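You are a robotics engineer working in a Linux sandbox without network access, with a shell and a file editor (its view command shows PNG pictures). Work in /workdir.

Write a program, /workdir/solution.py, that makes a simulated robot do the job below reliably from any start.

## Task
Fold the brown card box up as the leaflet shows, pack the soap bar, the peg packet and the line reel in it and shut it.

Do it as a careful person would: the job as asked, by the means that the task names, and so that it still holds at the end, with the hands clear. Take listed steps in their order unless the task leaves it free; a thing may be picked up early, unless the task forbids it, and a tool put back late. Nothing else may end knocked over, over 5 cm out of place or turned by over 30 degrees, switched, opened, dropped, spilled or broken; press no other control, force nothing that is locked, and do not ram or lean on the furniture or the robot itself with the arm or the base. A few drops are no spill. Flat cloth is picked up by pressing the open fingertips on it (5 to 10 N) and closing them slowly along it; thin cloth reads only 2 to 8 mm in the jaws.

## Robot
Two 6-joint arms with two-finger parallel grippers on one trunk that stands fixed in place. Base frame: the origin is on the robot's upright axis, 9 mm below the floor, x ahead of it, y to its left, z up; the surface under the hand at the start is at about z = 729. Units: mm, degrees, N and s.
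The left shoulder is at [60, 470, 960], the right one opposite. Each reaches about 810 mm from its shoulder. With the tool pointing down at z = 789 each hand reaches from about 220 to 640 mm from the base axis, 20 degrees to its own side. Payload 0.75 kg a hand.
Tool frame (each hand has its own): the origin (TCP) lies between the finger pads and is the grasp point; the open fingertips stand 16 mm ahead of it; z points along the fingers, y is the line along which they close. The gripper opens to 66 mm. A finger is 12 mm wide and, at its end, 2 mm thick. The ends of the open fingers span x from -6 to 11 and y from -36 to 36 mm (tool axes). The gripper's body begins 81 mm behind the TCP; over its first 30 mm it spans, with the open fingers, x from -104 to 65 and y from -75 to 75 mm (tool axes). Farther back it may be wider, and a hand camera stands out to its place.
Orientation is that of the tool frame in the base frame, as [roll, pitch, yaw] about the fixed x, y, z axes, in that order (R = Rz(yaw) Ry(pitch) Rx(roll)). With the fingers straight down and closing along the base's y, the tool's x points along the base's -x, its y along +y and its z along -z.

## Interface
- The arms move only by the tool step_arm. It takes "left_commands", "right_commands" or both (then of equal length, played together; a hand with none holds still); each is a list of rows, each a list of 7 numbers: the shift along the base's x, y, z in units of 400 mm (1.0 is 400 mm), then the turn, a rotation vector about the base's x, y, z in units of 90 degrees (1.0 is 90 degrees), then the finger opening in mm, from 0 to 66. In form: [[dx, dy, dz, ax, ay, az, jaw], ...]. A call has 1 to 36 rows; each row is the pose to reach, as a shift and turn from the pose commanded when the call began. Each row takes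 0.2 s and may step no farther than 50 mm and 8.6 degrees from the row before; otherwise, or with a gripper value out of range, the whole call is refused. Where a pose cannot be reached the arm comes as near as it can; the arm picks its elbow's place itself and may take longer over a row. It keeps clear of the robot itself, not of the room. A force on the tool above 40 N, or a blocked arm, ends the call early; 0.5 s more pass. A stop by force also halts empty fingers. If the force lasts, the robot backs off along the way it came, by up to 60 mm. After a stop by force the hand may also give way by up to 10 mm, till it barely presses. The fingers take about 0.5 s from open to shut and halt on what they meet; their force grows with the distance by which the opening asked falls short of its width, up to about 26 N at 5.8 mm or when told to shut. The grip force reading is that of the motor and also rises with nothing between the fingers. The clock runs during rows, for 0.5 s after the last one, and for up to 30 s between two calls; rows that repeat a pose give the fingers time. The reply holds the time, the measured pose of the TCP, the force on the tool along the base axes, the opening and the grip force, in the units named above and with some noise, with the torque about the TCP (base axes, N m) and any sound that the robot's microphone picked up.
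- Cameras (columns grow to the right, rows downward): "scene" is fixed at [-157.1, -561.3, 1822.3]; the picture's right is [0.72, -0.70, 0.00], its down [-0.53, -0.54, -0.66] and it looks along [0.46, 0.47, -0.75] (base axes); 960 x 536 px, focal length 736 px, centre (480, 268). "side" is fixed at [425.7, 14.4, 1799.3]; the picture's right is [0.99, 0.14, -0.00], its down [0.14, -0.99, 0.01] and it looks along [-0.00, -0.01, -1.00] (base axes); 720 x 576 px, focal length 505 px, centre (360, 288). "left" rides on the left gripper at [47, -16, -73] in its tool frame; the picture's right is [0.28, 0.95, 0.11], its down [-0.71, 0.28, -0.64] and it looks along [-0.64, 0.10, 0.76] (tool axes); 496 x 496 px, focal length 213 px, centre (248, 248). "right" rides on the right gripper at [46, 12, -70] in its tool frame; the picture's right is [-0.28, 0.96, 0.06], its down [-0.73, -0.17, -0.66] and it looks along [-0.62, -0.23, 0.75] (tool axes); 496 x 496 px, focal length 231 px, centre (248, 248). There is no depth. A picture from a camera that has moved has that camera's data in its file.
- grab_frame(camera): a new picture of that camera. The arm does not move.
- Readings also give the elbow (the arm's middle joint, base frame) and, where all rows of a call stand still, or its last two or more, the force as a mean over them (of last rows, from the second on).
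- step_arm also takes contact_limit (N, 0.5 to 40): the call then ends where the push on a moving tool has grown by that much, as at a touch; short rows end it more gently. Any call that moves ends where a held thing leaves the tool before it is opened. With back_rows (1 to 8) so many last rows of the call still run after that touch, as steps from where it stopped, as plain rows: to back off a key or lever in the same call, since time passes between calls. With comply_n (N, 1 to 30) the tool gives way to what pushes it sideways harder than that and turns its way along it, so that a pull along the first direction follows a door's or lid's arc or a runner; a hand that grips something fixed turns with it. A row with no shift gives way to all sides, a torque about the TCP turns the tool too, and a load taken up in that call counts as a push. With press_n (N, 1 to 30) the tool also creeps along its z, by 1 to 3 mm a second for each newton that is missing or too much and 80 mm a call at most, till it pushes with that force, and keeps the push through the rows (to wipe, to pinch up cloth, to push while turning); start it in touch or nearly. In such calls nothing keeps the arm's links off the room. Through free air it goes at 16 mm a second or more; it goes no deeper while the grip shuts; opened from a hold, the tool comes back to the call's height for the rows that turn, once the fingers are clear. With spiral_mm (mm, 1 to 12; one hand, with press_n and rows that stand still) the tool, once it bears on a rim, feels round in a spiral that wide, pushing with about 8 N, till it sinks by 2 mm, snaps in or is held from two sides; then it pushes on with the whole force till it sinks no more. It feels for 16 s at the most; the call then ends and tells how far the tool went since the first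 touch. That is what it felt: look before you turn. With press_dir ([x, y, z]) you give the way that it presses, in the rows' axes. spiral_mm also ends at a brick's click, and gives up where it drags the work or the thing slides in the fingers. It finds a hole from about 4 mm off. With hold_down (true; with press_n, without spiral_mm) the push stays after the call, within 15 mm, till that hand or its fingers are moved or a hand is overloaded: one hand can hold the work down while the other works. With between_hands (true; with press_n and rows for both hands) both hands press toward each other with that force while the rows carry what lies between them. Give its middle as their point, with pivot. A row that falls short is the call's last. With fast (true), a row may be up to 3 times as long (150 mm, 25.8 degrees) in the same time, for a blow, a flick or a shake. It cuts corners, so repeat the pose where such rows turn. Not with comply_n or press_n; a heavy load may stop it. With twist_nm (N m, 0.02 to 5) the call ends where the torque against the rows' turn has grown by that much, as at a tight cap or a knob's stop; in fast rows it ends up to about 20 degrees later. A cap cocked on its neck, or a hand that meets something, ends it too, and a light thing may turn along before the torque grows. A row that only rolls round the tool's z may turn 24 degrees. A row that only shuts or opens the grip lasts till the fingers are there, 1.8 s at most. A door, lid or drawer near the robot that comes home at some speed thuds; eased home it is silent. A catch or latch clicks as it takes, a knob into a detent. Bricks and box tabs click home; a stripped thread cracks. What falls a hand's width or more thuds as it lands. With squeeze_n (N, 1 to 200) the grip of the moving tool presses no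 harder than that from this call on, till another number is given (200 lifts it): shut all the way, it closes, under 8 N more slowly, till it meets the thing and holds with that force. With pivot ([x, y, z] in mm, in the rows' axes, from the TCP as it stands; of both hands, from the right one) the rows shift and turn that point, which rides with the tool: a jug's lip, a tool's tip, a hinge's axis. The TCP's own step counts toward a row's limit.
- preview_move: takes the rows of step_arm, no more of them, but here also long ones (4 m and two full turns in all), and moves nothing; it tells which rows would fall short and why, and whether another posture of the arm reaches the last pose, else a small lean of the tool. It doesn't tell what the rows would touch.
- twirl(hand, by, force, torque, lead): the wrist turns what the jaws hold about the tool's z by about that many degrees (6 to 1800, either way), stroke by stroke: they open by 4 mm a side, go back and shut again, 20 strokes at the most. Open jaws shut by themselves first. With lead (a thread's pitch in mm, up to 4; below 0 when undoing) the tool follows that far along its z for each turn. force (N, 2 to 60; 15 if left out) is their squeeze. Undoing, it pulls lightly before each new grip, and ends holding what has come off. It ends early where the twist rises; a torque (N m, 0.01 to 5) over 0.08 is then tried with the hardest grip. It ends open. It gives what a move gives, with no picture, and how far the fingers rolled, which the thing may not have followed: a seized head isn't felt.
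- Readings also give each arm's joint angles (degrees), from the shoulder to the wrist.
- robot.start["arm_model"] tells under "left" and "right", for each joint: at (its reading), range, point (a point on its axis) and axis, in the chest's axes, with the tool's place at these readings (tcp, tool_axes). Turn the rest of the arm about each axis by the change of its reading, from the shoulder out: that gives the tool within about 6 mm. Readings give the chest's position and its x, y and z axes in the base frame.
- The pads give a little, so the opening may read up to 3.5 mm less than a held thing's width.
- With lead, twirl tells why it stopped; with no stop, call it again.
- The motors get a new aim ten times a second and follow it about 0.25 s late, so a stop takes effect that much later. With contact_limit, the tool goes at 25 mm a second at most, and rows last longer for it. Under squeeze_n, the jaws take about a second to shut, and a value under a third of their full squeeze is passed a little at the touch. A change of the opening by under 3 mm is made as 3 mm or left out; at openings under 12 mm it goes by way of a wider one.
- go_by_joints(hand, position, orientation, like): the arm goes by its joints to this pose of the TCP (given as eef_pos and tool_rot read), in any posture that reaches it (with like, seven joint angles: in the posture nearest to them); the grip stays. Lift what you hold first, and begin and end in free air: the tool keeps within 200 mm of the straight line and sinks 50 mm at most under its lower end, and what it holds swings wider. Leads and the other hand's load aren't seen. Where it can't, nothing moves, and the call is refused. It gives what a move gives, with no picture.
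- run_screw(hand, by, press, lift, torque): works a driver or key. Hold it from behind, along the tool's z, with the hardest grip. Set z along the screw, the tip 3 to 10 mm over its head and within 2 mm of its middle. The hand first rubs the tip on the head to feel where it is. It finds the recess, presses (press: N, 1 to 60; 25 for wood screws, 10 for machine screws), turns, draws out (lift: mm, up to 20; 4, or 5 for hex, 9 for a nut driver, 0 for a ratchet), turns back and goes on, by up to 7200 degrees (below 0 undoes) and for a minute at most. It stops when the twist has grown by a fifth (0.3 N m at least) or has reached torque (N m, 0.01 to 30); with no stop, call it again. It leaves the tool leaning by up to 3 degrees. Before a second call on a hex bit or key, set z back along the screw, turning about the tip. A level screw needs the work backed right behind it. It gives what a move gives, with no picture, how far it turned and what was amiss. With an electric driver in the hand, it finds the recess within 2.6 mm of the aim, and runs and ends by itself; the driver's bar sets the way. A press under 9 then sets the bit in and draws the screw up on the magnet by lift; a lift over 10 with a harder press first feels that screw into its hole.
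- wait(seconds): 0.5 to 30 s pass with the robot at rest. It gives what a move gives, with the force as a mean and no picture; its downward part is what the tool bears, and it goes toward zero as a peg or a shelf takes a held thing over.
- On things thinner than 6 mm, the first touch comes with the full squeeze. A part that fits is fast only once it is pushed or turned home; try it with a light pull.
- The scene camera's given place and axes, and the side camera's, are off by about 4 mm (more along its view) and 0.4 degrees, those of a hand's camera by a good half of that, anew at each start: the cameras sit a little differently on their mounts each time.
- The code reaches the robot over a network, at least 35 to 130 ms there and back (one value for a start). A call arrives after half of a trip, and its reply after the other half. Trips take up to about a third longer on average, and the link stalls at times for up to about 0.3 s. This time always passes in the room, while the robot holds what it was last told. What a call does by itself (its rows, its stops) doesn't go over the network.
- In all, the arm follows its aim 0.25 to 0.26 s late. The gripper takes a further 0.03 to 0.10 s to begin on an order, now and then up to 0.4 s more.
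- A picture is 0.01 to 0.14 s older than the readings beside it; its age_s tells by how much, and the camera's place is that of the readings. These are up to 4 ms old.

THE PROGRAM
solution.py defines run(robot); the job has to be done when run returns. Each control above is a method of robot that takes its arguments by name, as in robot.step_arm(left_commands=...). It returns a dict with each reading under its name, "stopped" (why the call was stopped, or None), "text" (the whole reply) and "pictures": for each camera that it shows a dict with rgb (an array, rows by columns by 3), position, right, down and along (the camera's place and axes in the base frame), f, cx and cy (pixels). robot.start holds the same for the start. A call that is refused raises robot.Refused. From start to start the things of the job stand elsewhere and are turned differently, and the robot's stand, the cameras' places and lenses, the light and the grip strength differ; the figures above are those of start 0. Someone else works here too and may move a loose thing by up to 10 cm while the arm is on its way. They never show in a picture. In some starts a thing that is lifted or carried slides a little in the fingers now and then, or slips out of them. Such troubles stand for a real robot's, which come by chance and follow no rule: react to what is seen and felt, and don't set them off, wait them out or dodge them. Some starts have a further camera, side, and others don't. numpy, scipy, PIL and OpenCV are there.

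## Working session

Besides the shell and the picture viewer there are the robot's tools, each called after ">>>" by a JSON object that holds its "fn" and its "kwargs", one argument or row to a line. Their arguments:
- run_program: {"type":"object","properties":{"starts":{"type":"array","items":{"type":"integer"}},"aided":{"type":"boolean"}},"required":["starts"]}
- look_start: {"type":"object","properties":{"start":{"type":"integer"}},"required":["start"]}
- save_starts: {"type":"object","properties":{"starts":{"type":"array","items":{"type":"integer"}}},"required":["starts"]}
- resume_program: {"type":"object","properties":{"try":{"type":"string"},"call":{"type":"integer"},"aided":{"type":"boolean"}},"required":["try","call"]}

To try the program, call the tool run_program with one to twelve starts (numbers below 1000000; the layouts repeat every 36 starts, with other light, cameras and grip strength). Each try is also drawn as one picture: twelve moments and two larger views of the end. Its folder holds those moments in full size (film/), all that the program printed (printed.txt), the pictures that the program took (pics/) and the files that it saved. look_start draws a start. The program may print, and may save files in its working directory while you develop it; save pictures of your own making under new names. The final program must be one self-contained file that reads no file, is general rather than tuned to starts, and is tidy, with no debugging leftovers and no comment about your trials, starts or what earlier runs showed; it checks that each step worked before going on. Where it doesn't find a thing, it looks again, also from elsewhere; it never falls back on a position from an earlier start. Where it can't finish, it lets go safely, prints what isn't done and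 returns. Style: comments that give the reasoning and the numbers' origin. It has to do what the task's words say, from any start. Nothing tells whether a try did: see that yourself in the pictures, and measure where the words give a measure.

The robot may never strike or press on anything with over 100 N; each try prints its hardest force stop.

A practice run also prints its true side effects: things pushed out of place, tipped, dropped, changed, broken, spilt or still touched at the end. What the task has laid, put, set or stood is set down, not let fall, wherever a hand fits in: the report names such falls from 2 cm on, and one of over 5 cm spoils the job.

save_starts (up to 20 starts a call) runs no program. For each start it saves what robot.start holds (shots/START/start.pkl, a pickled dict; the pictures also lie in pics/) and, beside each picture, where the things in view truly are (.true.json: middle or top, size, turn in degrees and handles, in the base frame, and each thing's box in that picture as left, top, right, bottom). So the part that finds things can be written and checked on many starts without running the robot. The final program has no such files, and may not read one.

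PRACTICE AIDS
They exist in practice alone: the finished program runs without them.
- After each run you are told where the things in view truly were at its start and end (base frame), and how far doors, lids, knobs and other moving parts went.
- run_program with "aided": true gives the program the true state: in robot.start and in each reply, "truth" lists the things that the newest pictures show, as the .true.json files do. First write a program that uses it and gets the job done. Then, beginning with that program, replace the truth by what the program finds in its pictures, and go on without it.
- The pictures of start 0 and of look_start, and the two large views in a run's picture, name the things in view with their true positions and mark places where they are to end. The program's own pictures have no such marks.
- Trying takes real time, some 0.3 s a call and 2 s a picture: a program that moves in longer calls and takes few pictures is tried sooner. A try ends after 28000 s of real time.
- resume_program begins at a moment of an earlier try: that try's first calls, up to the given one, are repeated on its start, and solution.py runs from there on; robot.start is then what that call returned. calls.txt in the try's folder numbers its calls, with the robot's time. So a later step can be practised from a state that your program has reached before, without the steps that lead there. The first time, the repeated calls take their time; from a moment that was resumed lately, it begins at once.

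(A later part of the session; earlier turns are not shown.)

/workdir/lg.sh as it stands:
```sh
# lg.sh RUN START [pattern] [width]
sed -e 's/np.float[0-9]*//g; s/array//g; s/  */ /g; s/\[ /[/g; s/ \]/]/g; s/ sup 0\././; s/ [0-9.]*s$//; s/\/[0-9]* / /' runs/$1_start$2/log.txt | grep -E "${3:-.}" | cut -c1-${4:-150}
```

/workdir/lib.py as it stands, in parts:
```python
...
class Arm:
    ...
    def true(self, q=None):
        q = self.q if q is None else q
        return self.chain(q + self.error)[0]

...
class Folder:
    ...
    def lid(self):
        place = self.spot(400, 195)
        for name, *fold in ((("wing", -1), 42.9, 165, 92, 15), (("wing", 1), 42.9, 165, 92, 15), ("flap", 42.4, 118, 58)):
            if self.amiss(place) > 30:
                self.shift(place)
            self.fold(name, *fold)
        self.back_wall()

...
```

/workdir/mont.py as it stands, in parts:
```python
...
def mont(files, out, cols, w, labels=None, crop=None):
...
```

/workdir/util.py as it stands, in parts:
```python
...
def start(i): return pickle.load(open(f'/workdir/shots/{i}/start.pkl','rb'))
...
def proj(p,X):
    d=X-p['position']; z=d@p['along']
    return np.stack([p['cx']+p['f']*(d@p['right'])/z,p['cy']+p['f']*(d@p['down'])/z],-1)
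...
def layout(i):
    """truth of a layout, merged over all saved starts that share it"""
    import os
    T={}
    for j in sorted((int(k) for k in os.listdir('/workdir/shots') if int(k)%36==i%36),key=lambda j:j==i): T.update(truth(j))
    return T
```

```bash
cd /workdir; ls runs/114_start4 | head -20; ls runs/114_start4 | wc -l; for s in 4 1; do echo == $s; sh lg.sh 114 $s '^[0-9F]|MOVE|bite|clicks|beside' 135; done
```

```text
calls.txt
film.png
log.txt
look0052.pkl
look0056.pkl
look0064.pkl
look0072.pkl
look0080.pkl
look0102.pkl
look0121.pkl
look0135.pkl
look0155.pkl
look0161.pkl
look0182.pkl
look0197.pkl
look0213.pkl
look0230.pkl
look0245.pkl
look0259.pkl
look0274.pkl
47
== 4
49 t103 pose [330.7 303.5] -8.0 | err 0.5.66
53 t105 pose [330.7 303.5] -8.0 | err 0.4.67
61 t115 pose [405.2 287.2] 1.8 | err 0.3.67
69 t125 pose [387. 289.8] 7.0 | err 0.3.68
77 t136 pose [397. 286.6] 8.8 | err 0.3.66
 # bite -2.1 -2.4 -2.5 60.2 58.0
 MOVE 166.1 row 3 (left hand): the force on the tool passed its limit at 40 [] 7 [301. 256. 754.]
99 t173 s- [400.1 286.1] 8.8 s-=27 | err 1.6 s--4.65
 MOVE 194.0 row 1 (left hand): the force on the tool passed its limit at 43 [] 1 [323. 256. 751.]
118 t202 s- [390.2 282.8] 8.6 s-=53 | err 1.5.68
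132 t223 s- [393. 282.3] 8.6 e-+=-1 s-=77 e--=-1 | err 1.7 s--4.66
 MOVE 234.8 row 15 (left hand): the held thing left the tool; the commanded [] 17 [353. 258. 749.]
 MOVE 238.4 row 6 (left hand): the held thing left the tool; the commanded p [] 6 [353. 258. 749.]
152 t257 s- [395.1 282.6] 8.8 e-+=-14 s-=88 e--=-14 | err 1.1 e-++3 s--14 e--+4.64 1.2s BAD
158 t268 pose [381.7 289.4] 11.5 | err 0.9.67
 # bite -2.9 -3.8 -3.0 60.2 58.3
179 t305 s+ [383.9 293.7] 12.1 s+=10 | err 0.8.67
194 t329 s+ [376.3 293.9] 11.9 s+=31 | err 1.8 s+-4.68
210 t356 s+ [366.9 294.6] 10.9 s+=41 | err 2.0 s+-3.65
227 t383 s+ [374.9 299.] 11.4 s+=60 | err 1.6.70
242 t406 s+ [370.2 299.4] 10.7 e++=-1 e+-=-1 s+=77 | err 1.1 s+-3.68
256 t434 s+ [367.9 299.7] 10.7 e++=-4 e+-=-4 s+=86 | err 0.3 s+-7.69
271 t464 s+ [365.7 300.] 10.5 e++=-10 e+-=-10 s+=88 | err 0.7.70
286 t493 s+ [361.6 300.8] 10.5 e++=-15 e+-=-15 s+=89 | err 0.9.70
292 t504 pose [400.2 318.8] 0.4 | err 0.8.69
303 t534 e++ [400.7 311.1] 3.1 e++=84 | err 0.6 e+++3.71
314 t566 e-+ [403.6 308.1] 1.3 e-+=86 e++=84 | err 0.8 e+++4.73
325 t599 e+- [415.3 324.8] -8.2 e++=84 e+-=80 | err 0.7 e+++3.72
329 t601 e+- [415.3 324.8] -8.2 e+-=80 | err 0.6.72
335 t614 pose [399.4 319.8] -0.1 | err 1.2 e+++3.68
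346 t644 e-- [397.9 318.7] 0.7 e++=84 e--=86 | err 0.6 e+++3.70
352 t658 pose [378. 311.9] 0.3 | err 0.8.72
359 t673 pose [380.4 311.4] 0.1 s+=90 | err 1.3.69
 # bite -1.6 -2.4 -2.1 61.2 59.1
381 t714 top [378.7 317.1] 0.1 top=16 | err 0.5 e+++3 top-3.66
398 t741 top [375.9 320.9] 0.4 top=31 | err 0.4.65
414 t768 top [375.1 331.6] 0.4 top=40 | err 0.6 e+++3.67
 MOVE 780.5 row 17 (left hand): the held thing left the tool; the commanded [] 17 [405. 227. 742.]
432 t799 top [373.8 342.3] 0.1 top=70 | err 1.2 e+++3.69
445 t824 top [372.4 344.6] -0.1 top=84 | err 1.4 e-++3 s--3.73
 # bite -2.1 -2.7 -2.3 61.0 56.2
 in -5.5,3.9 out 30.1,40.0 (53.1) P [0. 0. -17.] F [2.4 -7.7 20.3] o 50.7 g 6.8 front=48 top=93 inner=2 e+-=82 s+=85 clicks 0
465 t864 front [371.7 353.1] -0.7 e-+=85 s-=88 front=20 s+=85 | err 0.9 e-++3 s--4.74
 in -10.2,3.6 out 22.0,37.0 (59.3) P [0. 0. -17.] F [-1. -5.2 23.2] o 46.4 g 4.9 front=81 top=81 inner=1 e+-=98 s+=83 clicks 0
481 t893 front [370.7 353.1] -0.9 e-+=85 s-=88 top=77 front=43 | err 0.6 e-++3 s--4.76
 in -8.6,3.5 out 14.9,26.6 (60.7) P [0. 0. -17.] F [1.8 -9.5 20.5] o 32.9 g 6.8 front=92 top=73 inner=-0 e+-=107 s+=84 clicks 0
498 t924 front [372.2 354.5] -1.6 e-+=85 top=71 front=45 | err 0.9 e-++3 s--3.75
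 MOVE 941.9 row 16 (left hand): the held thing left the tool; the commanded [] 16 [399. 291. 746.]
 in -10.8,3.1 out 7.5,23.3 (72.1) P [0. 0. -17.] F [-2.8 -5.4 22.1] o 27.2 g 0.0 front=105 top=63 inner=-1 e+-=145 s+=64 clicks 0
517 t961 front [370. 349.9] -1.3 e-+=85 s-=71 e+-=84 top=68 front=51 s+=72 | err 1.0 s-+13 e+--4.72 0.4s BAD
 # beside [330. 132.] 35 4
523 t978 pose [330.9 134.] 34.5 e+-=87 front=58 s+=90 | err 1.2 s--3 s+-17.61 0.1s BAD
530 t988 front [332.1 133.7] 34.5 front=58 | err 1.5.67
 in -47.0,80.1 out 3.5,37.8 (84.7) P [-2.9 2.1 1.1] F [8.7 7.3 -5.3] o 65.9 g 0.1 front=89 top=69 inner=-1 e+-=90 s+=89 clicks 0
 MOVE 1008.6 row 5 (right hand): the force on the tool passed its limit at 40 [] 5 [288. 235. 735.] [342. 55. 762.]
 MOVE 1014.8 row 9 (right hand): the force on the tool passed its limit at 43 [] 9 [290. 233. 744.] [344. 48. 740.]
 MOVE 1019.0 row 11 (right hand): the force on the tool passed its limit at 4 [] 12 [290. 234. 744.] [345. 46. 734.]
 in -43.6,48.4 out -2.5,47.0 (93.0) P [-1.4 4.1 -11.2] F [3. 5.8 5.8] o 41.2 g 6.6 front=86 top=91 inner=13 e+-=89 s+=89 clicks 0
562 t1028 front [332.1 148.] 35.7 s-=88 inner=6 top=85 front=60 | err 3.4 s--19 inner+99 top-15.60 0.7s BAD
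569 t1045 pose [398.8 205.] -0.1 | err 1.0.73
 # bite -2.8 -3.6 -3.2 51.5 46.7
591 t1082 w- [399.3 204.7] -0.3 w-=10 | err 0.7 w--5.78
608 t1109 w- [399.2 203.9] -0.4 w-=40 | err 0.7 w--3.80
625 t1137 w- [400.6 203.1] -1.1 w-=58 | err 0.6 w--4.80
640 t1165 w- [401.7 202.6] -1.1 w-=93 | err 0.7 e+++3.80
655 t1193 w- [402.2 202.6] -1.2 w-=97 | err 1.0 w--24.80 0.5s BAD
 # bite -2.8 -4.2 -3.4 51.9 49.6
678 t1231 w+ [398. 202.9] -0.4 w+=10 | err 0.8 w+-6.75
 # bite -3.2 -4.0 -3.4 52.1 46.0
699 t1266 w+ [390. 202.2] 0.6 w+=16 | err 0.6 w+-7.77
 MOVE 1289.1 row 16 (left hand): the held thing left the tool; the commanded [] 16 [470. 488. 738.]
720 t1306 w+ [388.8 199.4] 1.4 w+=32 | err 0.4.79
737 t1340 w+ [397.6 198.6] 1.2 w+=62 | err 1.1 w+-3.81
750 t1366 w+ [395. 196.9] 1.4 w+=98 | err 0.2 w++6.78
 # bite -3.6 -4.0 -3.8 51.3 47.7
769 t1404 flap [397.8 195.9] 1.8 flap=0 w+=98 | err 1.4 w--3 w++6.83
 # bite -3.3 -3.8 -3.8 51.5 47.5
790 t1441 flap [398.6 190.6] 2.0 flap=25 w+=98 | err 1.5 w--4 flap-3 w++6 e+++3.84
806 t1468 flap [399. 188.9] 2.1 w-=97 flap=50 w+=98 front=60 | err 0.5 w--5 flap-5 w++6.84
820 t1494 flap [399.1 187.5] 2.4 w-=97 flap=67 w+=98 | err 0.4 w--6 flap-5 w++6.85
830 t1527 back [400.2 190.] 2.2 w-=97 back=35 flap=67 w+=98 | err 0.5 flap-3 w++3.83
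== 1
48 t98 pose [425.4 283.3] 26.9 | err 0.3.70
56 t107 pose [399.2 289.3] 22.7 | err 0.3.69
64 t116 pose [411.5 287.1] 21.2 | err 0.3.70
72 t125 pose [399.8 290.1] 19.1 | err 0.5.70
80 t135 pose [409.1 289.1] 17.5 | err 0.6.69
88 t144 pose [400.4 290.2] 16.1 | err 0.0.70
 # bite -2.6 -3.4 -2.9 59.6 53.6
 MOVE 169.3 row 23 (left hand): the held thing left the tool; the commanded [] 23 [312. 262. 741.]
113 t186 s- [406.5 291.4] 16.1 s-=24 | err 0.6 s--3.70
129 t213 s- [409.3 291.8] 16.2 s-=49 | err 0.9.72
144 t235 s- [414.6 291.] 16.4 e--=-0 e-+=-0 s-=76 | err 0.4 s--4.72
157 t262 s- [415.3 291.1] 16.2 e--=-18 e-+=-18 s-=89 | err 0.6.72
163 t274 pose [380.1 279.6] 11.8 | err 0.5.68
 # bite -2.6 -3.7 -2.9 59.9 57.4
185 t311 s+ [380.6 282.2] 12.4 s+=1 | err 0.4.71
 # bite -2.9 -3.7 -3.1 60.3 54.0
205 t347 s+ [378. 282.2] 13.5 s+=11 | err 0.3.70
222 t375 s+ [372.6 283.3] 12.7 s+=35 | err 0.6.70
239 t403 s+ [384.6 285.3] 12.7 s+=56 | err 1.1.72
252 t423 s+ [378.4 285.8] 12.1 e++=0 s+=75 e+-=0 | err 0.9.73
267 t452 s+ [377. 286.5] 12.0 e++=-7 s+=86 e+-=-7 | err 0.5 s+-4.74
 MOVE 474.9 row 1 (left hand): the held thing left the tool; the commanded p [] 10 [437. 310. 730.]
285 t484 s+ [373.6 286.8] 11.9 e++=-13 s+=89 e+-=-12 | err 1.0.74
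291 t495 pose [399.2 318.9] 0.4 | err 0.7.73
302 t525 e++ [399.6 317.2] 1.6 e++=85 | err 1.8.78
313 t557 e-+ [399.2 317.6] 1.5 e-+=85 s-=89 | err 0.5.78
324 t590 e+- [404.5 324.9] -2.7 e+-=83 | err 0.4.74
335 t624 e-- [404.5 327.5] -1.5 e--=85 | err 0.7.72
341 t636 pose [379.4 309.9] -0.0 | err 0.6.71
348 t652 pose [380. 308.9] 0.2 | err 0.9.72
 # bite -2.6 -3.2 -2.7 61.4 58.5
 MOVE 686.2 ["(row 1: the arm can't take that pose from this posture; short by 0.0 mm and 4.0 degrees)"] 7 [373. 163. 728.]
369 t693 top [382.8 316.2] 0.1 top=16 | err 0.5.71
 MOVE 714.0 ["(row 1: the arm can't take that pose from this posture; short by 0.0 mm and 3.0 degrees)"] 7 [375. 171. 727.]
386 t721 top [383.9 325.3] 0.2 top=28 | err 0.6.72
 MOVE 742.5 ["(row 1: the arm can't take that pose from this posture; short by 0.0 mm and 3.0 degrees)"] 1 [383. 199. 733.]
403 t750 top [383.7 320.2] 0.1 top=44 | err 0.8.73
418 t777 top [382.4 327.4] -0.1 top=77 | err 1.0.77
433 t806 top [380.9 331.3] -0.1 top=81 | err 0.9.77
 # bite -2.2 -3.3 -2.8 60.7 57.0
 in -6.2,3.4 out 30.7,39.8 (52.4) P [0. 0. -17.] F [2.3 -9.1 19.2] o 51.8 g 6.3 front=50 top=90 inner=2 e+-=84 s+=87 clicks 0
 MOVE 843.2 ["(row 1: the arm can't take that pose from this posture; short by 0.0 mm and 3.0 degrees)"] 7 [378. 236. 737.]
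456 t850 front [381.7 339.] -0.5 front=25 | err 0.2.75
 in -11.4,3.2 out 20.2,33.9 (59.2) P [0. 0. -17.] F [0.4 -4.5 18.7] o 44.0 g 1.6 front=85 top=78 inner=1 e+-=95 s+=85 clicks 0
473 t881 front [381.4 348.6] -0.6 top=75 front=38 | err 0.5.76
 in -9.9,3.2 out 15.7,28.8 (61.4) P [0. 0. -17.] F [0.4 -8.5 19.2] o 36.3 g 5.4 front=92 top=73 inner=0 e+-=111 s+=85 clicks 0
490 t913 front [379.9 353.7] -0.8 top=71 front=43 | err 0.6.74
 in -8.1,3.6 out 12.7,26.1 (64.0) P [0. 0. -17.] F [-4.3 -7.4 22.2] o 30.7 g 7.4 front=105 top=65 inner=-0 e+-=149 s+=68 clicks 0
507 t946 front [381.5 352.] -0.9 e--=89 s+=72 s-=72 top=66 front=51 e+-=89 | err 0.9 e---5 e-++5 s-+10 e+--4.72 0.5s BAD
 # beside [315. 128.] 35 4
513 t963 pose [314.3 130.2] 34.0 s+=89 front=55 | err 1.3 s+-13.63 0.1s BAD
520 t973 front [314.7 129.9] 33.8 front=56 | err 0.6.70
 in -46.5,81.7 out 3.9,39.2 (84.3) P [-2.7 2.5 -1.] F [-5.8 -11.7 5.1] o 65.9 g 0.0 front=87 top=66 inner=-1 e+-=89 s+=89 clicks 0
 MOVE 992.9 row 5 (right hand): the force on the tool passed its limit at 40 [] 5 [266. 238. 724.] [315. 49. 754.]
 MOVE 996.8 row 8 (right hand): the force on the tool passed its limit at 40 [] 8 [267. 237. 731.] [315. 49. 746.]
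 MOVE 1000.8 row 10 (right hand): the force on the tool passed its limit at 4 [] 10 [267. 238. 731.] [317. 47. 740.]
 MOVE 1004.9 row 10 (right hand): the force on the tool passed its limit at 4 [] 11 [267. 238. 731.] [318. 45. 734.]
 in -38.8,44.2 out 2.6,43.1 (86.5) P [-2.6 2.9 -6.5] F [1.2 2.3 4.6] o 41.4 g 10.5 front=87 top=85 inner=25 e+-=89 s+=89 clicks 0
553 t1014 front [315.6 131.8] 34.4 s-=89 inner=11 top=82 front=61 | err 1.0 s--20 inner+25 top-19.62 0.7s BAD
560 t1031 pose [401.2 194.8] 0.3 | err 0.7.77
 # bite -3.0 -3.6 -3.2 51.4 48.5
581 t1068 w- [403.3 194.3] -0.2 w-=9 | err 1.1 w--8.80
 # bite -2.8 -4.0 -3.4 51.4 46.2
604 t1106 w- [404.6 193.2] -1.2 w-=15 | err 0.8 w--6.80
620 t1134 w- [404.4 193.1] -1.3 w-=45 | err 0.5.81
635 t1162 w- [405.4 193.3] -1.3 w-=93 | err 0.2.81
 # bite -3.1 -4.0 -3.3 51.8 48.8
656 t1199 w+ [401.3 192.7] -1.0 w+=11 | err 0.2.82
672 t1227 w+ [393.1 192.5] -0.8 w+=35 | err 0.7 w+-16.79 0.5s BAD
689 t1254 w+ [388.4 193.7] -0.5 w+=62 | err 0.5.81
704 t1283 w+ [386.2 194.5] -0.2 w+=97 | err 0.4 s+-3.82
 # bite -3.1 -3.8 -3.5 51.4 47.7
724 t1324 flap [388.4 191.6] 0.3 flap=28 | err 1.8 flap-6 s--3.80
740 t1351 flap [391.1 201.2] 0.7 flap=55 | err 1.5 flap-3 s--4.80
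755 t1379 flap [390.3 198.2] 0.7 flap=69 s-=89 | err 1.2 s--5.78
765 t1413 back [389.3 200.3] 0.5 back=35 s-=89 | err 0.7.82
```

```bash
cd /workdir && for s in 12 22 30 35; do echo == $s; sh lg.sh 114 $s '^[0-9]+ t[0-9]+ (top|front|s[+-]) |^F|MOVE|clicks|beside' 135 | sed -e 's/P \[.*\] o/o/' ; done
```

```text
== 12
97 t179 s- [426.1 297.5] 9.3 s-=29 | err 0.7.77
113 t204 s- [437.2 300.2] 10.1 s-=50 | err 0.8.77
125 t222 s- [441.4 300.1] 10.0 e-+=-1 s-=77 e--=-1 | err 0.5 e-+-28 s--5.74 1.1s BAD
140 t250 s- [440.6 300.2] 9.9 e-+=-15 s-=89 e--=-14 | err 0.7.78
166 t306 s+ [423.9 298.6] 11.4 s+=0 | err 1.1.79
185 t342 s+ [424.3 297.8] 12.2 s+=6 | err 0.4.80
202 t370 s+ [417.3 296.6] 11.9 s+=29 | err 0.9.77
217 t396 s+ [408.5 295.8] 11.3 s+=37 | err 1.0 s++3.78
231 t418 s+ [399.3 295.9] 10.9 e+-=0 s+=72 e++=0 | err 0.9.77
 MOVE 429.5 row 17 (left hand): the held thing left the tool; the commanded [] 17 [446. 290. 732.]
247 t448 s+ [396.5 296.4] 10.8 e+-=0 s+=85 e++=0 | err 1.6.79
262 t478 s+ [390.8 295.8] 10.5 e+-=-8 s+=87 e++=-9 | err 0.5.80
277 t507 s+ [386.9 296.1] 10.4 e+-=-13 s+=88 e++=-13 | err 0.7.80
 MOVE 714.7 row 23 (left hand): the held thing left the tool; the commanded [] 23 [368. 177. 729.]
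375 t732 top [380.6 317.7] -0.7 inner=6 top=13 | err 0.3 inner-6 top+4.75
392 t760 top [380.7 320.6] -0.5 inner=11 top=27 | err 1.2 inner-11 top+10.72 0.5s BAD
408 t787 top [380.5 310.9] -0.7 top=48 | err 0.9.73
420 t812 top [379.4 315.6] -0.8 top=74 | err 0.3.79
 in -6.9,2.7 out 27.3,38.1 (54.4) o 49.2 g 7.6 front=48 top=93 inner=11 e+-=83 s+=85 clicks 0
441 t852 front [379.4 326.9] -1.6 front=20 | err 0.5.78
 in -11.9,2.1 out 19.8,34.2 (60.0) o 45.1 g 0.1 front=86 top=70 inner=11 e+-=96 s+=84 clicks 0
458 t883 front [378.9 319.9] -1.9 top=70 front=48 | err 1.0.80
 # beside [345. 152.] 20 10
471 t909 front [343.8 152.8] 18.6 front=47 e+-=86 | err 1.0.70
 in -46.8,80.8 out 3.9,38.5 (84.3) o 66.0 g 0.1 front=86 top=72 inner=11 e+-=89 s+=87 clicks 0
 MOVE 931.2 row 3 (right hand): the held thing left the tool; the commanded [] 3 [325. 257. 728.] [328. 81. 759.]
 MOVE 935.9 row 3 (right hand): the held thing left the tool; the commanded [] 3 [325. 257. 728.] [328. 79. 751.]
 MOVE 940.2 row 2 (right hand): the held thing left the tool; the commanded [] 2 [325. 257. 728.] [329. 76. 746.]
 in -26.0,9.9 out 0.6,10.4 (86.7) o 26.6 g 5.6 front=90 top=98 inner=58 e+-=90 s+=90 clicks 0
 in -8.5,4.1 out 1.0,2.9 (70.1) o 9.6 g 33.1 front=90 top=70 inner=110 e+-=90 s+=90 clicks 0
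 in -11.0,8.8 out -1.9,8.8 (102.5) o 9.1 g 4.3 front=90 top=82 inner=98 e+-=90 s+=90 clicks 2
== 22
97 t172 s- [402.3 228.9] 9.0 s-=26 | err 1.0 s--3.68
113 t197 s- [412.1 232.7] 9.8 s-=48 | err 1.0.70
127 t218 s- [415.8 233.3] 9.7 e-+=-0 s-=76 e--=-0 | err 0.8.68
142 t246 s- [415.6 233.4] 9.6 e-+=-15 s-=88 e--=-15 | err 0.9.69
 MOVE 298.1 ["(row 1: the arm can't take that pose from this posture; short by 0.0 mm and 4.0 degrees)"] 1 [465. 246. 739.]
171 t305 s+ [380.7 225.9] 12.0 s+=0 | err 0.7.66
 MOVE 336.1 ["(row 1: the arm can't take that pose from this posture; short by 0.0 mm and 3.0 degrees)"] 1 [461. 244. 739.]
192 t343 s+ [378.1 225.7] 12.2 s+=3 | err 0.7.67
 MOVE 374.9 ["(row 1: the arm can't take that pose from this posture; short by 0.0 mm and 3.0 degrees)"] 7 [472. 253. 735.]
214 t382 s+ [371.5 224.4] 11.6 s+=21 | err 0.7.65
 MOVE 402.4 ["(row 1: the arm can't take that pose from this posture; short by 0.0 mm and 4.0 degrees)"] 7 [462. 249. 736.]
231 t409 s+ [368.6 223.7] 11.5 s+=44 | err 1.8.66
245 t431 s+ [361.5 223.5] 11.1 e+-=-1 s+=77 e++=-1 | err 0.6.67
259 t459 s+ [360.2 223.8] 11.0 e+-=-6 s+=86 e++=-6 | err 0.8.70
272 t486 s+ [357.3 224.5] 10.9 e+-=-13 s+=88 e++=-13 | err 1.1.69
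354 t689 top [376.8 313.5] 0.1 top=4 | err 1.0.69
375 t722 top [375.6 317.4] -0.2 inner=5 top=14 | err 0.6 inner-5 top+5.69
 MOVE 735.9 row 14 (left hand): the held thing left the tool; the commanded [] 14 [368. 187. 741.]
395 t752 top [375.4 325.2] -0.2 inner=9 top=18 | err 0.9 inner-9 top+8 e+-+3.70 0.5s BAD
 MOVE 767.1 row 14 (left hand): the held thing left the tool; the commanded [] 14 [368. 197. 740.]
415 t783 top [374.4 333.8] -0.2 top=24 | err 1.0.70
432 t812 top [371.5 324.6] -0.3 top=43 | err 1.0.71
445 t837 top [371.3 329.5] -0.5 top=74 | err 0.9 e+-+3.76
 in -5.4,3.7 out 30.8,38.5 (51.3) o 50.2 g 5.4 front=47 top=90 inner=12 e+-=84 s+=87 clicks 0
466 t879 front [370.2 339.2] -0.8 front=22 | err 1.1.75
 in -9.8,4.0 out 21.2,36.8 (60.1) o 45.1 g 4.0 front=82 top=74 inner=12 e+-=89 s+=85 clicks 0
 MOVE 902.2 ["(row 1: the arm can't take that pose from this posture; short by 0.0 mm and 3.0 degrees)"] 7 [366. 249. 748.]
482 t909 front [369.2 345.1] -0.3 top=65 front=43 | err 1.3 top+9 e+-+4 e--+3.70 0.5s BAD
 in -9.1,4.3 out 12.4,26.0 (64.6) o 30.5 g 5.2 front=101 top=60 inner=10 e+-=145 s+=73 clicks 0
499 t940 front [371.5 345.2] -0.4 s-=73 top=60 front=49 s+=73 | err 1.1 s-+16.73 0.5s BAD
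 # beside [345. 132.] 35 4
513 t968 front [349.4 129.1] 34.8 front=49 | err 1.6 s++4.69
 in -47.1,80.6 out 3.4,38.2 (84.9) o 66.0 g 0.0 front=89 top=60 inner=9 e+-=90 s+=89 clicks 0
 MOVE 989.9 row 6 (right hand): the force on the tool passed its limit at 40 [] 6 [301. 233. 735.] [354. 51. 757.]
 MOVE 994.9 row 1 (right hand): the held thing left the tool; the commanded [] 1 [303. 232. 742.] [356. 48. 747.]
 in -26.8,6.4 out 0.8,6.6 (82.9) o 27.6 g 9.3 front=90 top=98 inner=60 e+-=90 s+=90 clicks 0
 in -9.9,3.6 out -0.4,2.3 (99.0) o 9.6 g 29.9 front=90 top=72 inner=109 e+-=90 s+=90 clicks 0
 in -9.4,6.8 out -0.3,6.8 (92.3) o 9.1 g 4.0 front=90 top=82 inner=99 e+-=90 s+=90 clicks 2
 MOVE 1198.3 ["(row 1: the arm can't take that pose from this posture; short by 0.0 mm and 4.0 degrees)"] 7 [476. 430. 739.]
 MOVE 1227.3 ["(row 1: the arm can't take that pose from this posture; short by 0.0 mm and 4.0 degrees)"] 1 [452. 423. 736.]
== 30
93 t167 s- [396.9 268.4] 14.5 s-=25 | err 0.5.76
 MOVE 187.8 row 2 (left hand): the force on the tool passed its limit at 40 [] 7 [310. 243. 747.]
112 t196 s- [403.5 271.3] 15.0 s-=51 | err 0.9.77
124 t215 s- [408. 271.2] 15.0 e-+=-0 e--=-0 s-=76 | err 0.3 e--+4 s--4.77
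139 t245 s- [407.5 271.3] 14.9 e-+=-13 e--=-12 s-=88 | err 0.5.78
170 t306 s+ [375.5 268.2] 11.8 s+=4 | err 0.4.74
191 t345 s+ [364.1 268.1] 12.0 s+=24 | err 0.8.73
 MOVE 360.7 row 15 (left hand): the held thing left the tool; the commanded [] 15 [442. 280. 738.]
211 t378 s+ [353.8 268.] 12.1 s+=33 | err 1.0 s+-3.72
226 t405 s+ [364.2 271.2] 12.5 s+=59 | err 0.8 s+-3.69
240 t428 s+ [358.7 271.6] 12.1 e++=-1 s+=76 e+-=-1 | err 0.5.74
255 t459 s+ [359.1 272.3] 12.3 e++=-8 s+=86 e+-=-8 | err 1.0.76
270 t489 s+ [357.8 273.1] 12.3 e++=-14 s+=88 e+-=-14 | err 0.9.76
355 t705 top [378. 317.4] 11.3 inner=7 top=10 | err 0.2 inner-7 top+5.77
372 t732 top [373.8 322.] 10.9 inner=20 top=19 | err 1.1 inner-20 top+19.76 0.5s BAD
389 t761 top [372.5 332.6] 11.0 top=25 | err 0.9.76
404 t789 top [369.6 337.8] 10.7 inner=25 top=68 | err 1.0 inner-4 top+3.79
 MOVE 815.6 row 23 (left hand): the held thing left the tool; the commanded [] 23 [382. 262. 740.]
 in -8.1,3.3 out 27.3,37.6 (54.1) o 49.3 g 3.8 front=45 top=88 inner=24 e+-=83 s+=86 clicks 0
429 t835 front [366.2 347.8] 10.5 inner=25 front=19 | err 0.6.78
 MOVE 851.4 row 15 (left hand): the held thing left the tool; the commanded [] 15 [377. 276. 740.]
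 in -7.8,3.8 out 23.6,37.7 (58.0) o 46.2 g 7.1 front=64 top=70 inner=25 e+-=86 s+=84 clicks 0
449 t872 front [363.1 358.1] 10.9 top=67 front=29 | err 1.1.76
 in -11.3,2.8 out 17.5,31.3 (60.7) o 40.6 g 0.1 front=87 top=63 inner=24 e+-=92 s+=84 clicks 0
464 t902 front [362.6 353.2] 10.5 inner=22 top=60 front=45 | err 0.4 inner+3 top+3 front-3.75
 in -14.3,2.6 out 7.5,23.5 (72.2) o 30.2 g 2.2 front=108 top=51 inner=20 e+-=152 s+=63 clicks 0
481 t934 front [362.5 346.5] 10.0 inner=20 s+=72 e+-=90 top=55 front=52 e--=90 s-=72 | err 0.7 inner+4 s++8 e+--8 top+5 front-4 e---8 s
 # beside [315. 96.] 15 2
495 t963 front [315.5 94.5] 15.0 front=52 | err 1.1 inner+3.78
 in -48.0,81.0 out 2.5,38.4 (86.2) o 66.1 g 0.1 front=90 top=55 inner=20 e+-=90 s+=89 clicks 0
 MOVE 987.1 row 6 (right hand): the force on the tool passed its limit at 40 [] 6 [308. 200. 735.] [318. 35. 759.]
 MOVE 992.3 row 1 (right hand): the held thing left the tool; the commanded [] 1 [312. 198. 744.] [318. 31. 749.]
 in -27.8,7.5 out -1.2,7.7 (98.6) o 26.6 g 10.8 front=90 top=98 inner=60 e+-=90 s+=90 clicks 0
 MOVE 998.6 row 3 (right hand): the held thing left the tool; the commanded [] 3 [312. 198. 744.] [329. 29. 765.]
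 in -11.3,3.2 out -1.6,1.9 (129.2) o 9.8 g 33.2 front=90 top=70 inner=110 e+-=90 s+=90 clicks 0
 MOVE 1039.3 ["(row 13: the arm would meet the robot's body; short by 22.0 mm and 1.0 degrees)"] 14 [251. 398. 746.]
 MOVE 1040.2 ["(row 1: the arm would meet the robot's body; short by 10.0 mm and 1.0 degrees)"] 4 [250. 399. 745.]
 MOVE 1041.0 ["(row 1: the arm would meet the robot's body; short by 8.0 mm and 0.0 degrees)"] 4 [248. 399. 744.]
 MOVE 1041.9 ["(row 1: the arm would meet the robot's body; short by 7.0 mm and 0.0 degrees)"] 4 [248. 399. 744.]
 MOVE 1042.9 ["(row 2: the arm would meet the robot's body; short by 7.0 mm and 0.0 degrees)"] 7 [251. 398. 741.]
 MOVE 1043.7 ["(row 1: the arm would meet the robot's body; short by 8.0 mm and 1.0 degrees)"] 2 [244. 401. 738.]
 MOVE 1073.1 ["(row 7: the arm would meet the robot's body; short by 17.0 mm and 0.0 degrees)"] 8 [251. 397. 746.]
 MOVE 1074.0 ["(row 1: the arm would meet the robot's body; short by 12.0 mm and 1.0 degrees)"] 4 [248. 398. 744.]
 MOVE 1074.8 ["(row 1: the arm would meet the robot's body; short by 9.0 mm and 1.0 degrees)"] 4 [248. 398. 744.]
 MOVE 1075.7 ["(row 1: the arm would meet the robot's body; short by 8.0 mm and 1.0 degrees)"] 4 [248. 398. 744.]
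 MOVE 1076.5 ["(row 1: the arm would meet the robot's body; short by 4.0 mm and 0.0 degrees)"] 8 [251. 396. 741.]
 MOVE 1077.3 ["(row 1: the arm would meet the robot's body; short by 8.0 mm and 1.0 degrees)"] 2 [244. 399. 738.]
 MOVE 1079.4 ["(row 1: the arm would meet the robot's body; short by 5.0 mm and 1.0 degrees)"] 2 [245. 399. 736.]
 MOVE 1081.5 ["(row 1: the arm would meet the robot's body; short by 3.0 mm and 0.0 degrees)"] 1 [241. 399. 735.]
 MOVE 1107.6 ["(row 7: the arm would meet the robot's body; short by 18.0 mm and 0.0 degrees)"] 8 [251. 398. 746.]
 MOVE 1108.4 ["(row 1: the arm would meet the robot's body; short by 11.0 mm and 1.0 degrees)"] 4 [251. 398. 745.]
 MOVE 1109.2 ["(row 1: the arm would meet the robot's body; short by 13.0 mm and 2.0 degrees)"] 4 [251. 398. 745.]
 MOVE 1110.1 ["(row 1: the arm would meet the robot's body; short by 13.0 mm and 2.0 degrees)"] 4 [251. 398. 745.]
 MOVE 1110.9 ["(row 1: the arm would meet the robot's body; short by 8.0 mm and 1.0 degrees)"] 8 [251. 398. 741.]
 MOVE 1111.7 ["(row 1: the arm would meet the robot's body; short by 8.0 mm and 1.0 degrees)"] 2 [244. 401. 738.]
 MOVE 1113.0 ["(row 3: the arm would meet the robot's body; short by 4.0 mm and 3.0 degrees)"] 3 [245. 398. 741.]
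 MOVE 1113.8 ["(row 1: the arm would meet the robot's body; short by 5.0 mm and 2.0 degrees)"] 2 [245. 401. 737.]
 MOVE 1141.4 ["(row 7: the arm would meet the robot's body; short by 17.0 mm and 0.0 degrees)"] 8 [251. 398. 746.]
 MOVE 1142.2 ["(row 1: the arm would meet the robot's body; short by 8.0 mm and 1.0 degrees)"] 4 [246. 400. 744.]
 MOVE 1143.1 ["(row 1: the arm would meet the robot's body; short by 8.0 mm and 1.0 degrees)"] 4 [246. 400. 744.]
 MOVE 1143.9 ["(row 1: the arm would meet the robot's body; short by 8.0 mm and 1.0 degrees)"] 4 [246. 400. 744.]
 MOVE 1145.0 ["(row 2: the arm would meet the robot's body; short by 5.0 mm and 0.0 degrees)"] 8 [246. 400. 740.]
 MOVE 1145.8 ["(row 1: the arm would meet the robot's body; short by 6.0 mm and 1.0 degrees)"] 2 [241. 402. 737.]
 MOVE 1150.1 ["(row 1: the arm would meet the robot's body; short by 4.0 mm and 0.0 degrees)"] 1 [242. 399. 736.]
 MOVE 1175.5 ["(row 7: the arm would meet the robot's body; short by 19.0 mm and 1.0 degrees)"] 8 [251. 397. 746.]
 MOVE 1176.3 ["(row 1: the arm would meet the robot's body; short by 12.0 mm and 1.0 degrees)"] 4 [251. 398. 745.]
 MOVE 1177.1 ["(row 1: the arm would meet the robot's body; short by 9.0 mm and 1.0 degrees)"] 4 [251. 398. 745.]
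 MOVE 1178.0 ["(row 1: the arm would meet the robot's body; short by 10.0 mm and 1.0 degrees)"] 4 [251. 397. 745.]
 MOVE 1178.8 ["(row 1: the arm would meet the robot's body; short by 5.0 mm and 1.0 degrees)"] 8 [251. 397. 741.]
 MOVE 1179.7 ["(row 1: the arm would meet the robot's body; short by 9.0 mm and 1.0 degrees)"] 2 [244. 399. 738.]
 MOVE 1180.9 ["(row 3: the arm would meet the robot's body; short by 3.0 mm and 3.0 degrees)"] 3 [245. 398. 741.]
 MOVE 1181.7 ["(row 1: the arm would meet the robot's body; short by 4.0 mm and 2.0 degrees)"] 2 [245. 401. 737.]
 MOVE 1210.5 ["(row 7: the arm would meet the robot's body; short by 17.0 mm and 0.0 degrees)"] 8 [251. 397. 746.]
 MOVE 1211.4 ["(row 1: the arm would meet the robot's body; short by 8.0 mm and 1.0 degrees)"] 4 [246. 400. 744.]
 MOVE 1212.2 ["(row 1: the arm would meet the robot's body; short by 8.0 mm and 1.0 degrees)"] 4 [246. 400. 744.]
 MOVE 1213.2 ["(row 1: the arm would meet the robot's body; short by 8.0 mm and 1.0 degrees)"] 4 [246. 400. 744.]
 MOVE 1214.2 ["(row 2: the arm would meet the robot's body; short by 5.0 mm and 0.0 degrees)"] 8 [246. 400. 740.]
 MOVE 1215.1 ["(row 1: the arm would meet the robot's body; short by 5.0 mm and 1.0 degrees)"] 2 [241. 401. 737.]
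 MOVE 1217.2 ["(row 1: the arm would meet the robot's body; short by 7.0 mm and 1.0 degrees)"] 2 [241. 399. 735.]
 MOVE 1245.2 ["(row 7: the arm would meet the robot's body; short by 19.0 mm and 1.0 degrees)"] 8 [251. 397. 746.]
 MOVE 1246.1 ["(row 1: the arm would meet the robot's body; short by 8.0 mm and 1.0 degrees)"] 4 [251. 398. 745.]
 MOVE 1246.9 ["(row 1: the arm would meet the robot's body; short by 8.0 mm and 1.0 degrees)"] 4 [251. 398. 745.]
 MOVE 1247.8 ["(row 1: the arm would meet the robot's body; short by 8.0 mm and 1.0 degrees)"] 4 [251. 398. 745.]
 MOVE 1248.6 ["(row 1: the arm would meet the robot's body; short by 4.0 mm and 0.0 degrees)"] 8 [251. 398. 741.]
 MOVE 1249.4 ["(row 1: the arm would meet the robot's body; short by 8.0 mm and 1.0 degrees)"] 2 [244. 400. 738.]
 MOVE 1251.5 ["(row 1: the arm would meet the robot's body; short by 4.0 mm and 2.0 degrees)"] 2 [245. 401. 736.]
FAILED not raised
== 35
78 t148 s- [395.7 226.] 12.7 s-=26 | err 0.8 s--3.71
 MOVE 159.7 row 15 (left hand): the held thing left the tool; the commanded [] 15 [314. 202. 730.]
95 t176 s- [400.8 231.] 13.7 s-=44 | err 1.3.72
 MOVE 193.1 row 2 (left hand): the force on the tool passed its limit at 43 [] 11 [299. 194. 737.]
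112 t199 s- [407. 231.6] 13.9 e-+=0 e--=-0 s-=75 | err 0.8 s--4.71
127 t229 s- [409.1 230.8] 13.9 e-+=-12 e--=-12 s-=87 | err 0.8.72
157 t291 s+ [376.5 229.2] 12.0 s+=6 | err 1.0.70
179 t330 s+ [363.7 228.4] 12.2 s+=25 | err 1.1 s+-3.67
 MOVE 344.7 row 15 (left hand): the held thing left the tool; the commanded [] 15 [434. 230. 729.]
 MOVE 354.5 row 1 (left hand): the force on the tool passed its limit at 40 [] 1 [434. 230. 729.]
200 t363 s+ [351.6 226.4] 12.3 s+=34 | err 1.1.67
217 t392 s+ [343.9 225.7] 12.5 s+=48 | err 1.1.69
232 t416 s+ [335.8 226.5] 12.3 e++=-0 s+=74 e+-=-0 | err 1.0.68
247 t446 s+ [332.6 227.1] 12.0 e++=-4 s+=85 e+-=-4 | err 1.2.73
262 t476 s+ [328.6 227.7] 12.0 e++=-13 s+=88 e+-=-13 | err 1.3.73
345 t691 top [378.6 317.9] 0.4 top=16 | err 0.9.66
362 t719 top [377.4 322.] 0.7 top=30 | err 1.1.69
379 t748 top [377.4 333.8] -0.0 top=37 | err 1.5.71
396 t777 top [375.5 327.6] -0.1 top=53 | err 0.7.74
409 t803 top [374.6 332.2] -0.3 top=81 | err 0.8.74
 in -6.9,2.4 out 28.3,36.2 (51.9) o 48.8 g 0.8 front=40 top=97 inner=1 e+-=83 s+=87 clicks 0
429 t844 front [373.2 346.8] -0.6 front=21 | err 0.7.70
 in -9.6,1.9 out 23.5,35.0 (56.1) o 46.8 g 1.7 front=79 top=81 inner=2 e+-=88 s+=86 clicks 0
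 MOVE 866.8 row 1 (left hand): the force on the tool passed its limit at 40 [] 1 [367. 271. 731.]
446 t876 front [371.9 341.7] -0.7 front=44 | err 1.3.74
 in -10.9,2.0 out 11.5,25.0 (65.3) o 32.2 g 6.5 front=92 top=71 inner=0 e+-=110 s+=85 clicks 0
463 t907 front [370.4 350.9] -1.3 top=70 front=44 | err 1.8 top+6 front-3.69
 in -11.3,1.3 out 10.5,23.6 (66.0) o 31.2 g 4.2 front=108 top=66 inner=-1 e+-=150 s+=63 clicks 0
480 t939 front [369.1 351.] -1.6 s+=72 top=66 front=53 e+-=89 e--=89 s-=70 | err 2.1 s++11 front-3 e+--7 e---4 s-+17.62 0.5s BAD
 # beside [345. 60.] 5 0
FAILED the left arm does not reach [454. 73. 759.] [42. 67. 28. 12. 91. 136.]
```

```bash
cd /workdir
cat util.py; cat mont.py; ls shots/0 shots/0/pics; python3 - <<'EOF'
import json
for t in json.load(open('/workdir/shots/0/pics/000_side.true.json'))['things']:
    if 'box' not in t['name']: print(t)
EOF
```

```text
import json,glob,pickle,numpy as np,cv2
from PIL import Image
def truth(i):
    T={}
    for f in glob.glob(f'/workdir/shots/{i}/pics/*.true.json'):
        for t in json.load(open(f))['things']: T[t['name'].replace('brown card box ','')]=t
    return T
def start(i): return pickle.load(open(f'/workdir/shots/{i}/start.pkl','rb'))
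def loadpic(f):
    f=f.replace('.png','')
    p=json.load(open(f+'.json'))
    for k in ('position','right','down','along'): p[k]=np.array(p[k])
    p['rgb']=np.array(Image.open(f+'.png').convert('RGB')); return p
def proj(p,X):
    d=X-p['position']; z=d@p['along']
    return np.stack([p['cx']+p['f']*(d@p['right'])/z,p['cy']+p['f']*(d@p['down'])/z],-1)
def boxframe(T):
    b=T['brown card box']; c=np.array(b['centre'])
    a=np.radians(b['yaw'])
    if 'left back ear' in T and 'right front ear' in T and 'left front ear' in T and 'right back ear' in T:
        v=np.array(T['left back ear']['centre'])+T['right back ear']['centre']-np.array(T['left front ear']['centre'])-T['right front ear']['centre']
        a=np.arctan2(-v[0],v[1])
    return c,np.array([[np.cos(a),-np.sin(a),0],[np.sin(a),np.cos(a),0],[0,0,1]])
def rect(p,c,R,s=2,ur=(-170,170),vr=(-230,380),z=1.5):
    v,u=np.meshgrid(np.arange(vr[1],vr[0],-1/s),np.arange(ur[1],ur[0],-1/s))
    X=np.stack([u,v,np.full_like(u,z)],-1)@R.T+c
    q=(proj(p,X)-0.5).astype(np.float32)
    return cv2.remap(p['rgb'],q[...,0],q[...,1],cv2.INTER_CUBIC)
def layout(i):
    """truth of a layout, merged over all saved starts that share it"""
    import os
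    T={}
    for j in sorted((int(k) for k in os.listdir('/workdir/shots') if int(k)%36==i%36),key=lambda j:j==i): T.update(truth(j))
    return T
import sys
from PIL import Image, ImageDraw
def mont(files, out, cols, w, labels=None, crop=None):
    ims=[]
    for i,f in enumerate(files):
        im=Image.open(f).convert('RGB') if isinstance(f,str) else f
        if crop: im=im.crop(crop)
        im=im.resize((w,int(im.height*w/im.width)),Image.LANCZOS)
        if labels: ImageDraw.Draw(im).text((3,3),str(labels[i]),fill=(255,255,0))
        ims.append(im)
    h=max(i.height for i in ims); rows=(len(ims)+cols-1)//cols
    M=Image.new('RGB',(w*cols,h*rows))
    for i,im in enumerate(ims): M.paste(im,((i%cols)*w,(i//cols)*h))
    M.save(out)
shots/0:
pics
start.pkl

shots/0/pics:
000_left.json
000_left.png
000_left.true.json
000_right.json
000_right.png
000_right.true.json
000_scene.json
000_scene.png
000_scene.true.json
000_side.json
000_side.png
000_side.true.json
{'name': 'soap bar', 'centre': [622.0, -166.0, 744.0], 'size': [74.0, 46.0, 23.0], 'yaw': -173.0, 'tilt': 0, 'foot_top_z': [733.0, 756.0], 'box': [426, 370, 463, 394]}
{'name': 'peg packet', 'centre': [516.0, -214.0, 744.0], 'size': [91.0, 45.0, 22.0], 'yaw': -70.0, 'tilt': 0, 'foot_top_z': [733.0, 754.0], 'box': [376, 373, 406, 422]}
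{'name': 'line reel', 'centre': [418.0, -233.0, 745.0], 'size': [52.0, 52.0, 23.0], 'yaw': 117.0, 'tilt': 0, 'foot_top_z': [733.0, 756.0], 'box': [331, 386, 356, 414]}
{'name': 'small white tray', 'centre': [526.0, -216.0, 735.0], 'size': [138.0, 302.0, 12.0], 'yaw': 102.0, 'tilt': 0, 'foot_top_z': [729.0, 741.0], 'box': [322, 360, 469, 432]}
```

```bash
cd /workdir && cat > an20.py <<'EOF'
from util import *; from mont import mont; import lib
ims=[];L=[]
for i in [0,3,5,7,11,13,17,22,26,30,100,103,5001,77777,900001,900002]:
    s=start(i); T=layout(i); c=np.array(T['small white tray']['centre'])
    p=s['pictures']['scene']; q=proj(p,c).astype(int)
    ims.append(Image.fromarray(p['rgb']).crop((q[0]-110,q[1]-70,q[0]+110,q[1]+70))); L.append(i)
mont(ims,'v/a.png',4,330,L)
print([i for i in range(36) if 'side' not in start(i)['pictures']])
EOF
python3 an20.py
```

```text
Traceback (most recent call last):
  File "/workdir/an20.py", line 4, in <module>
    s=start(i); T=layout(i); c=np.array(T['small white tray']['centre'])
                                        ~^^^^^^^^^^^^^^^^^^^^
KeyError: 'small white tray'
```

View /workdir/v/a.png

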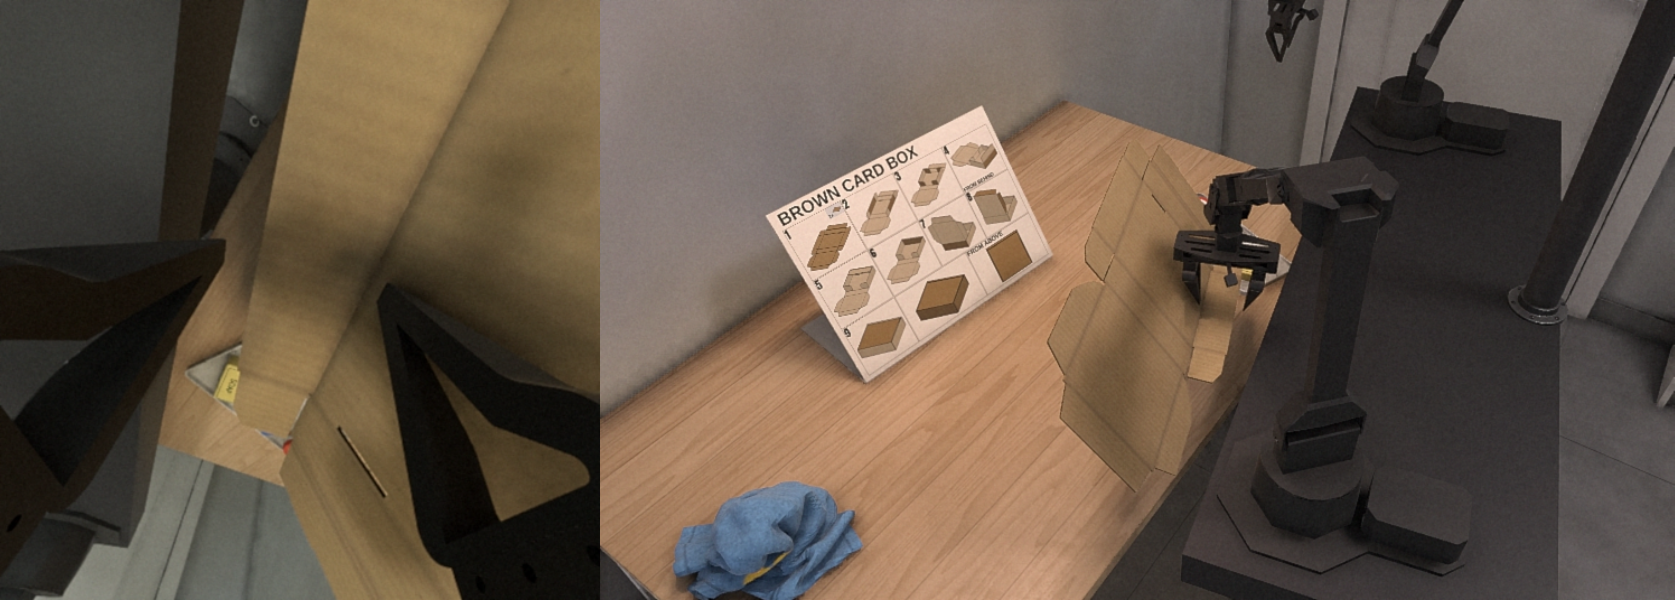

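```bash
cd /workdir && sed -i "s/c=np.array(T\['small white tray'\]\['centre'\])/c=np.mean([T[k]['centre'] for k in ('soap bar','peg packet','line reel') if k in T],0)/" an20.py && python3 an20.py
```

```text
[]
```

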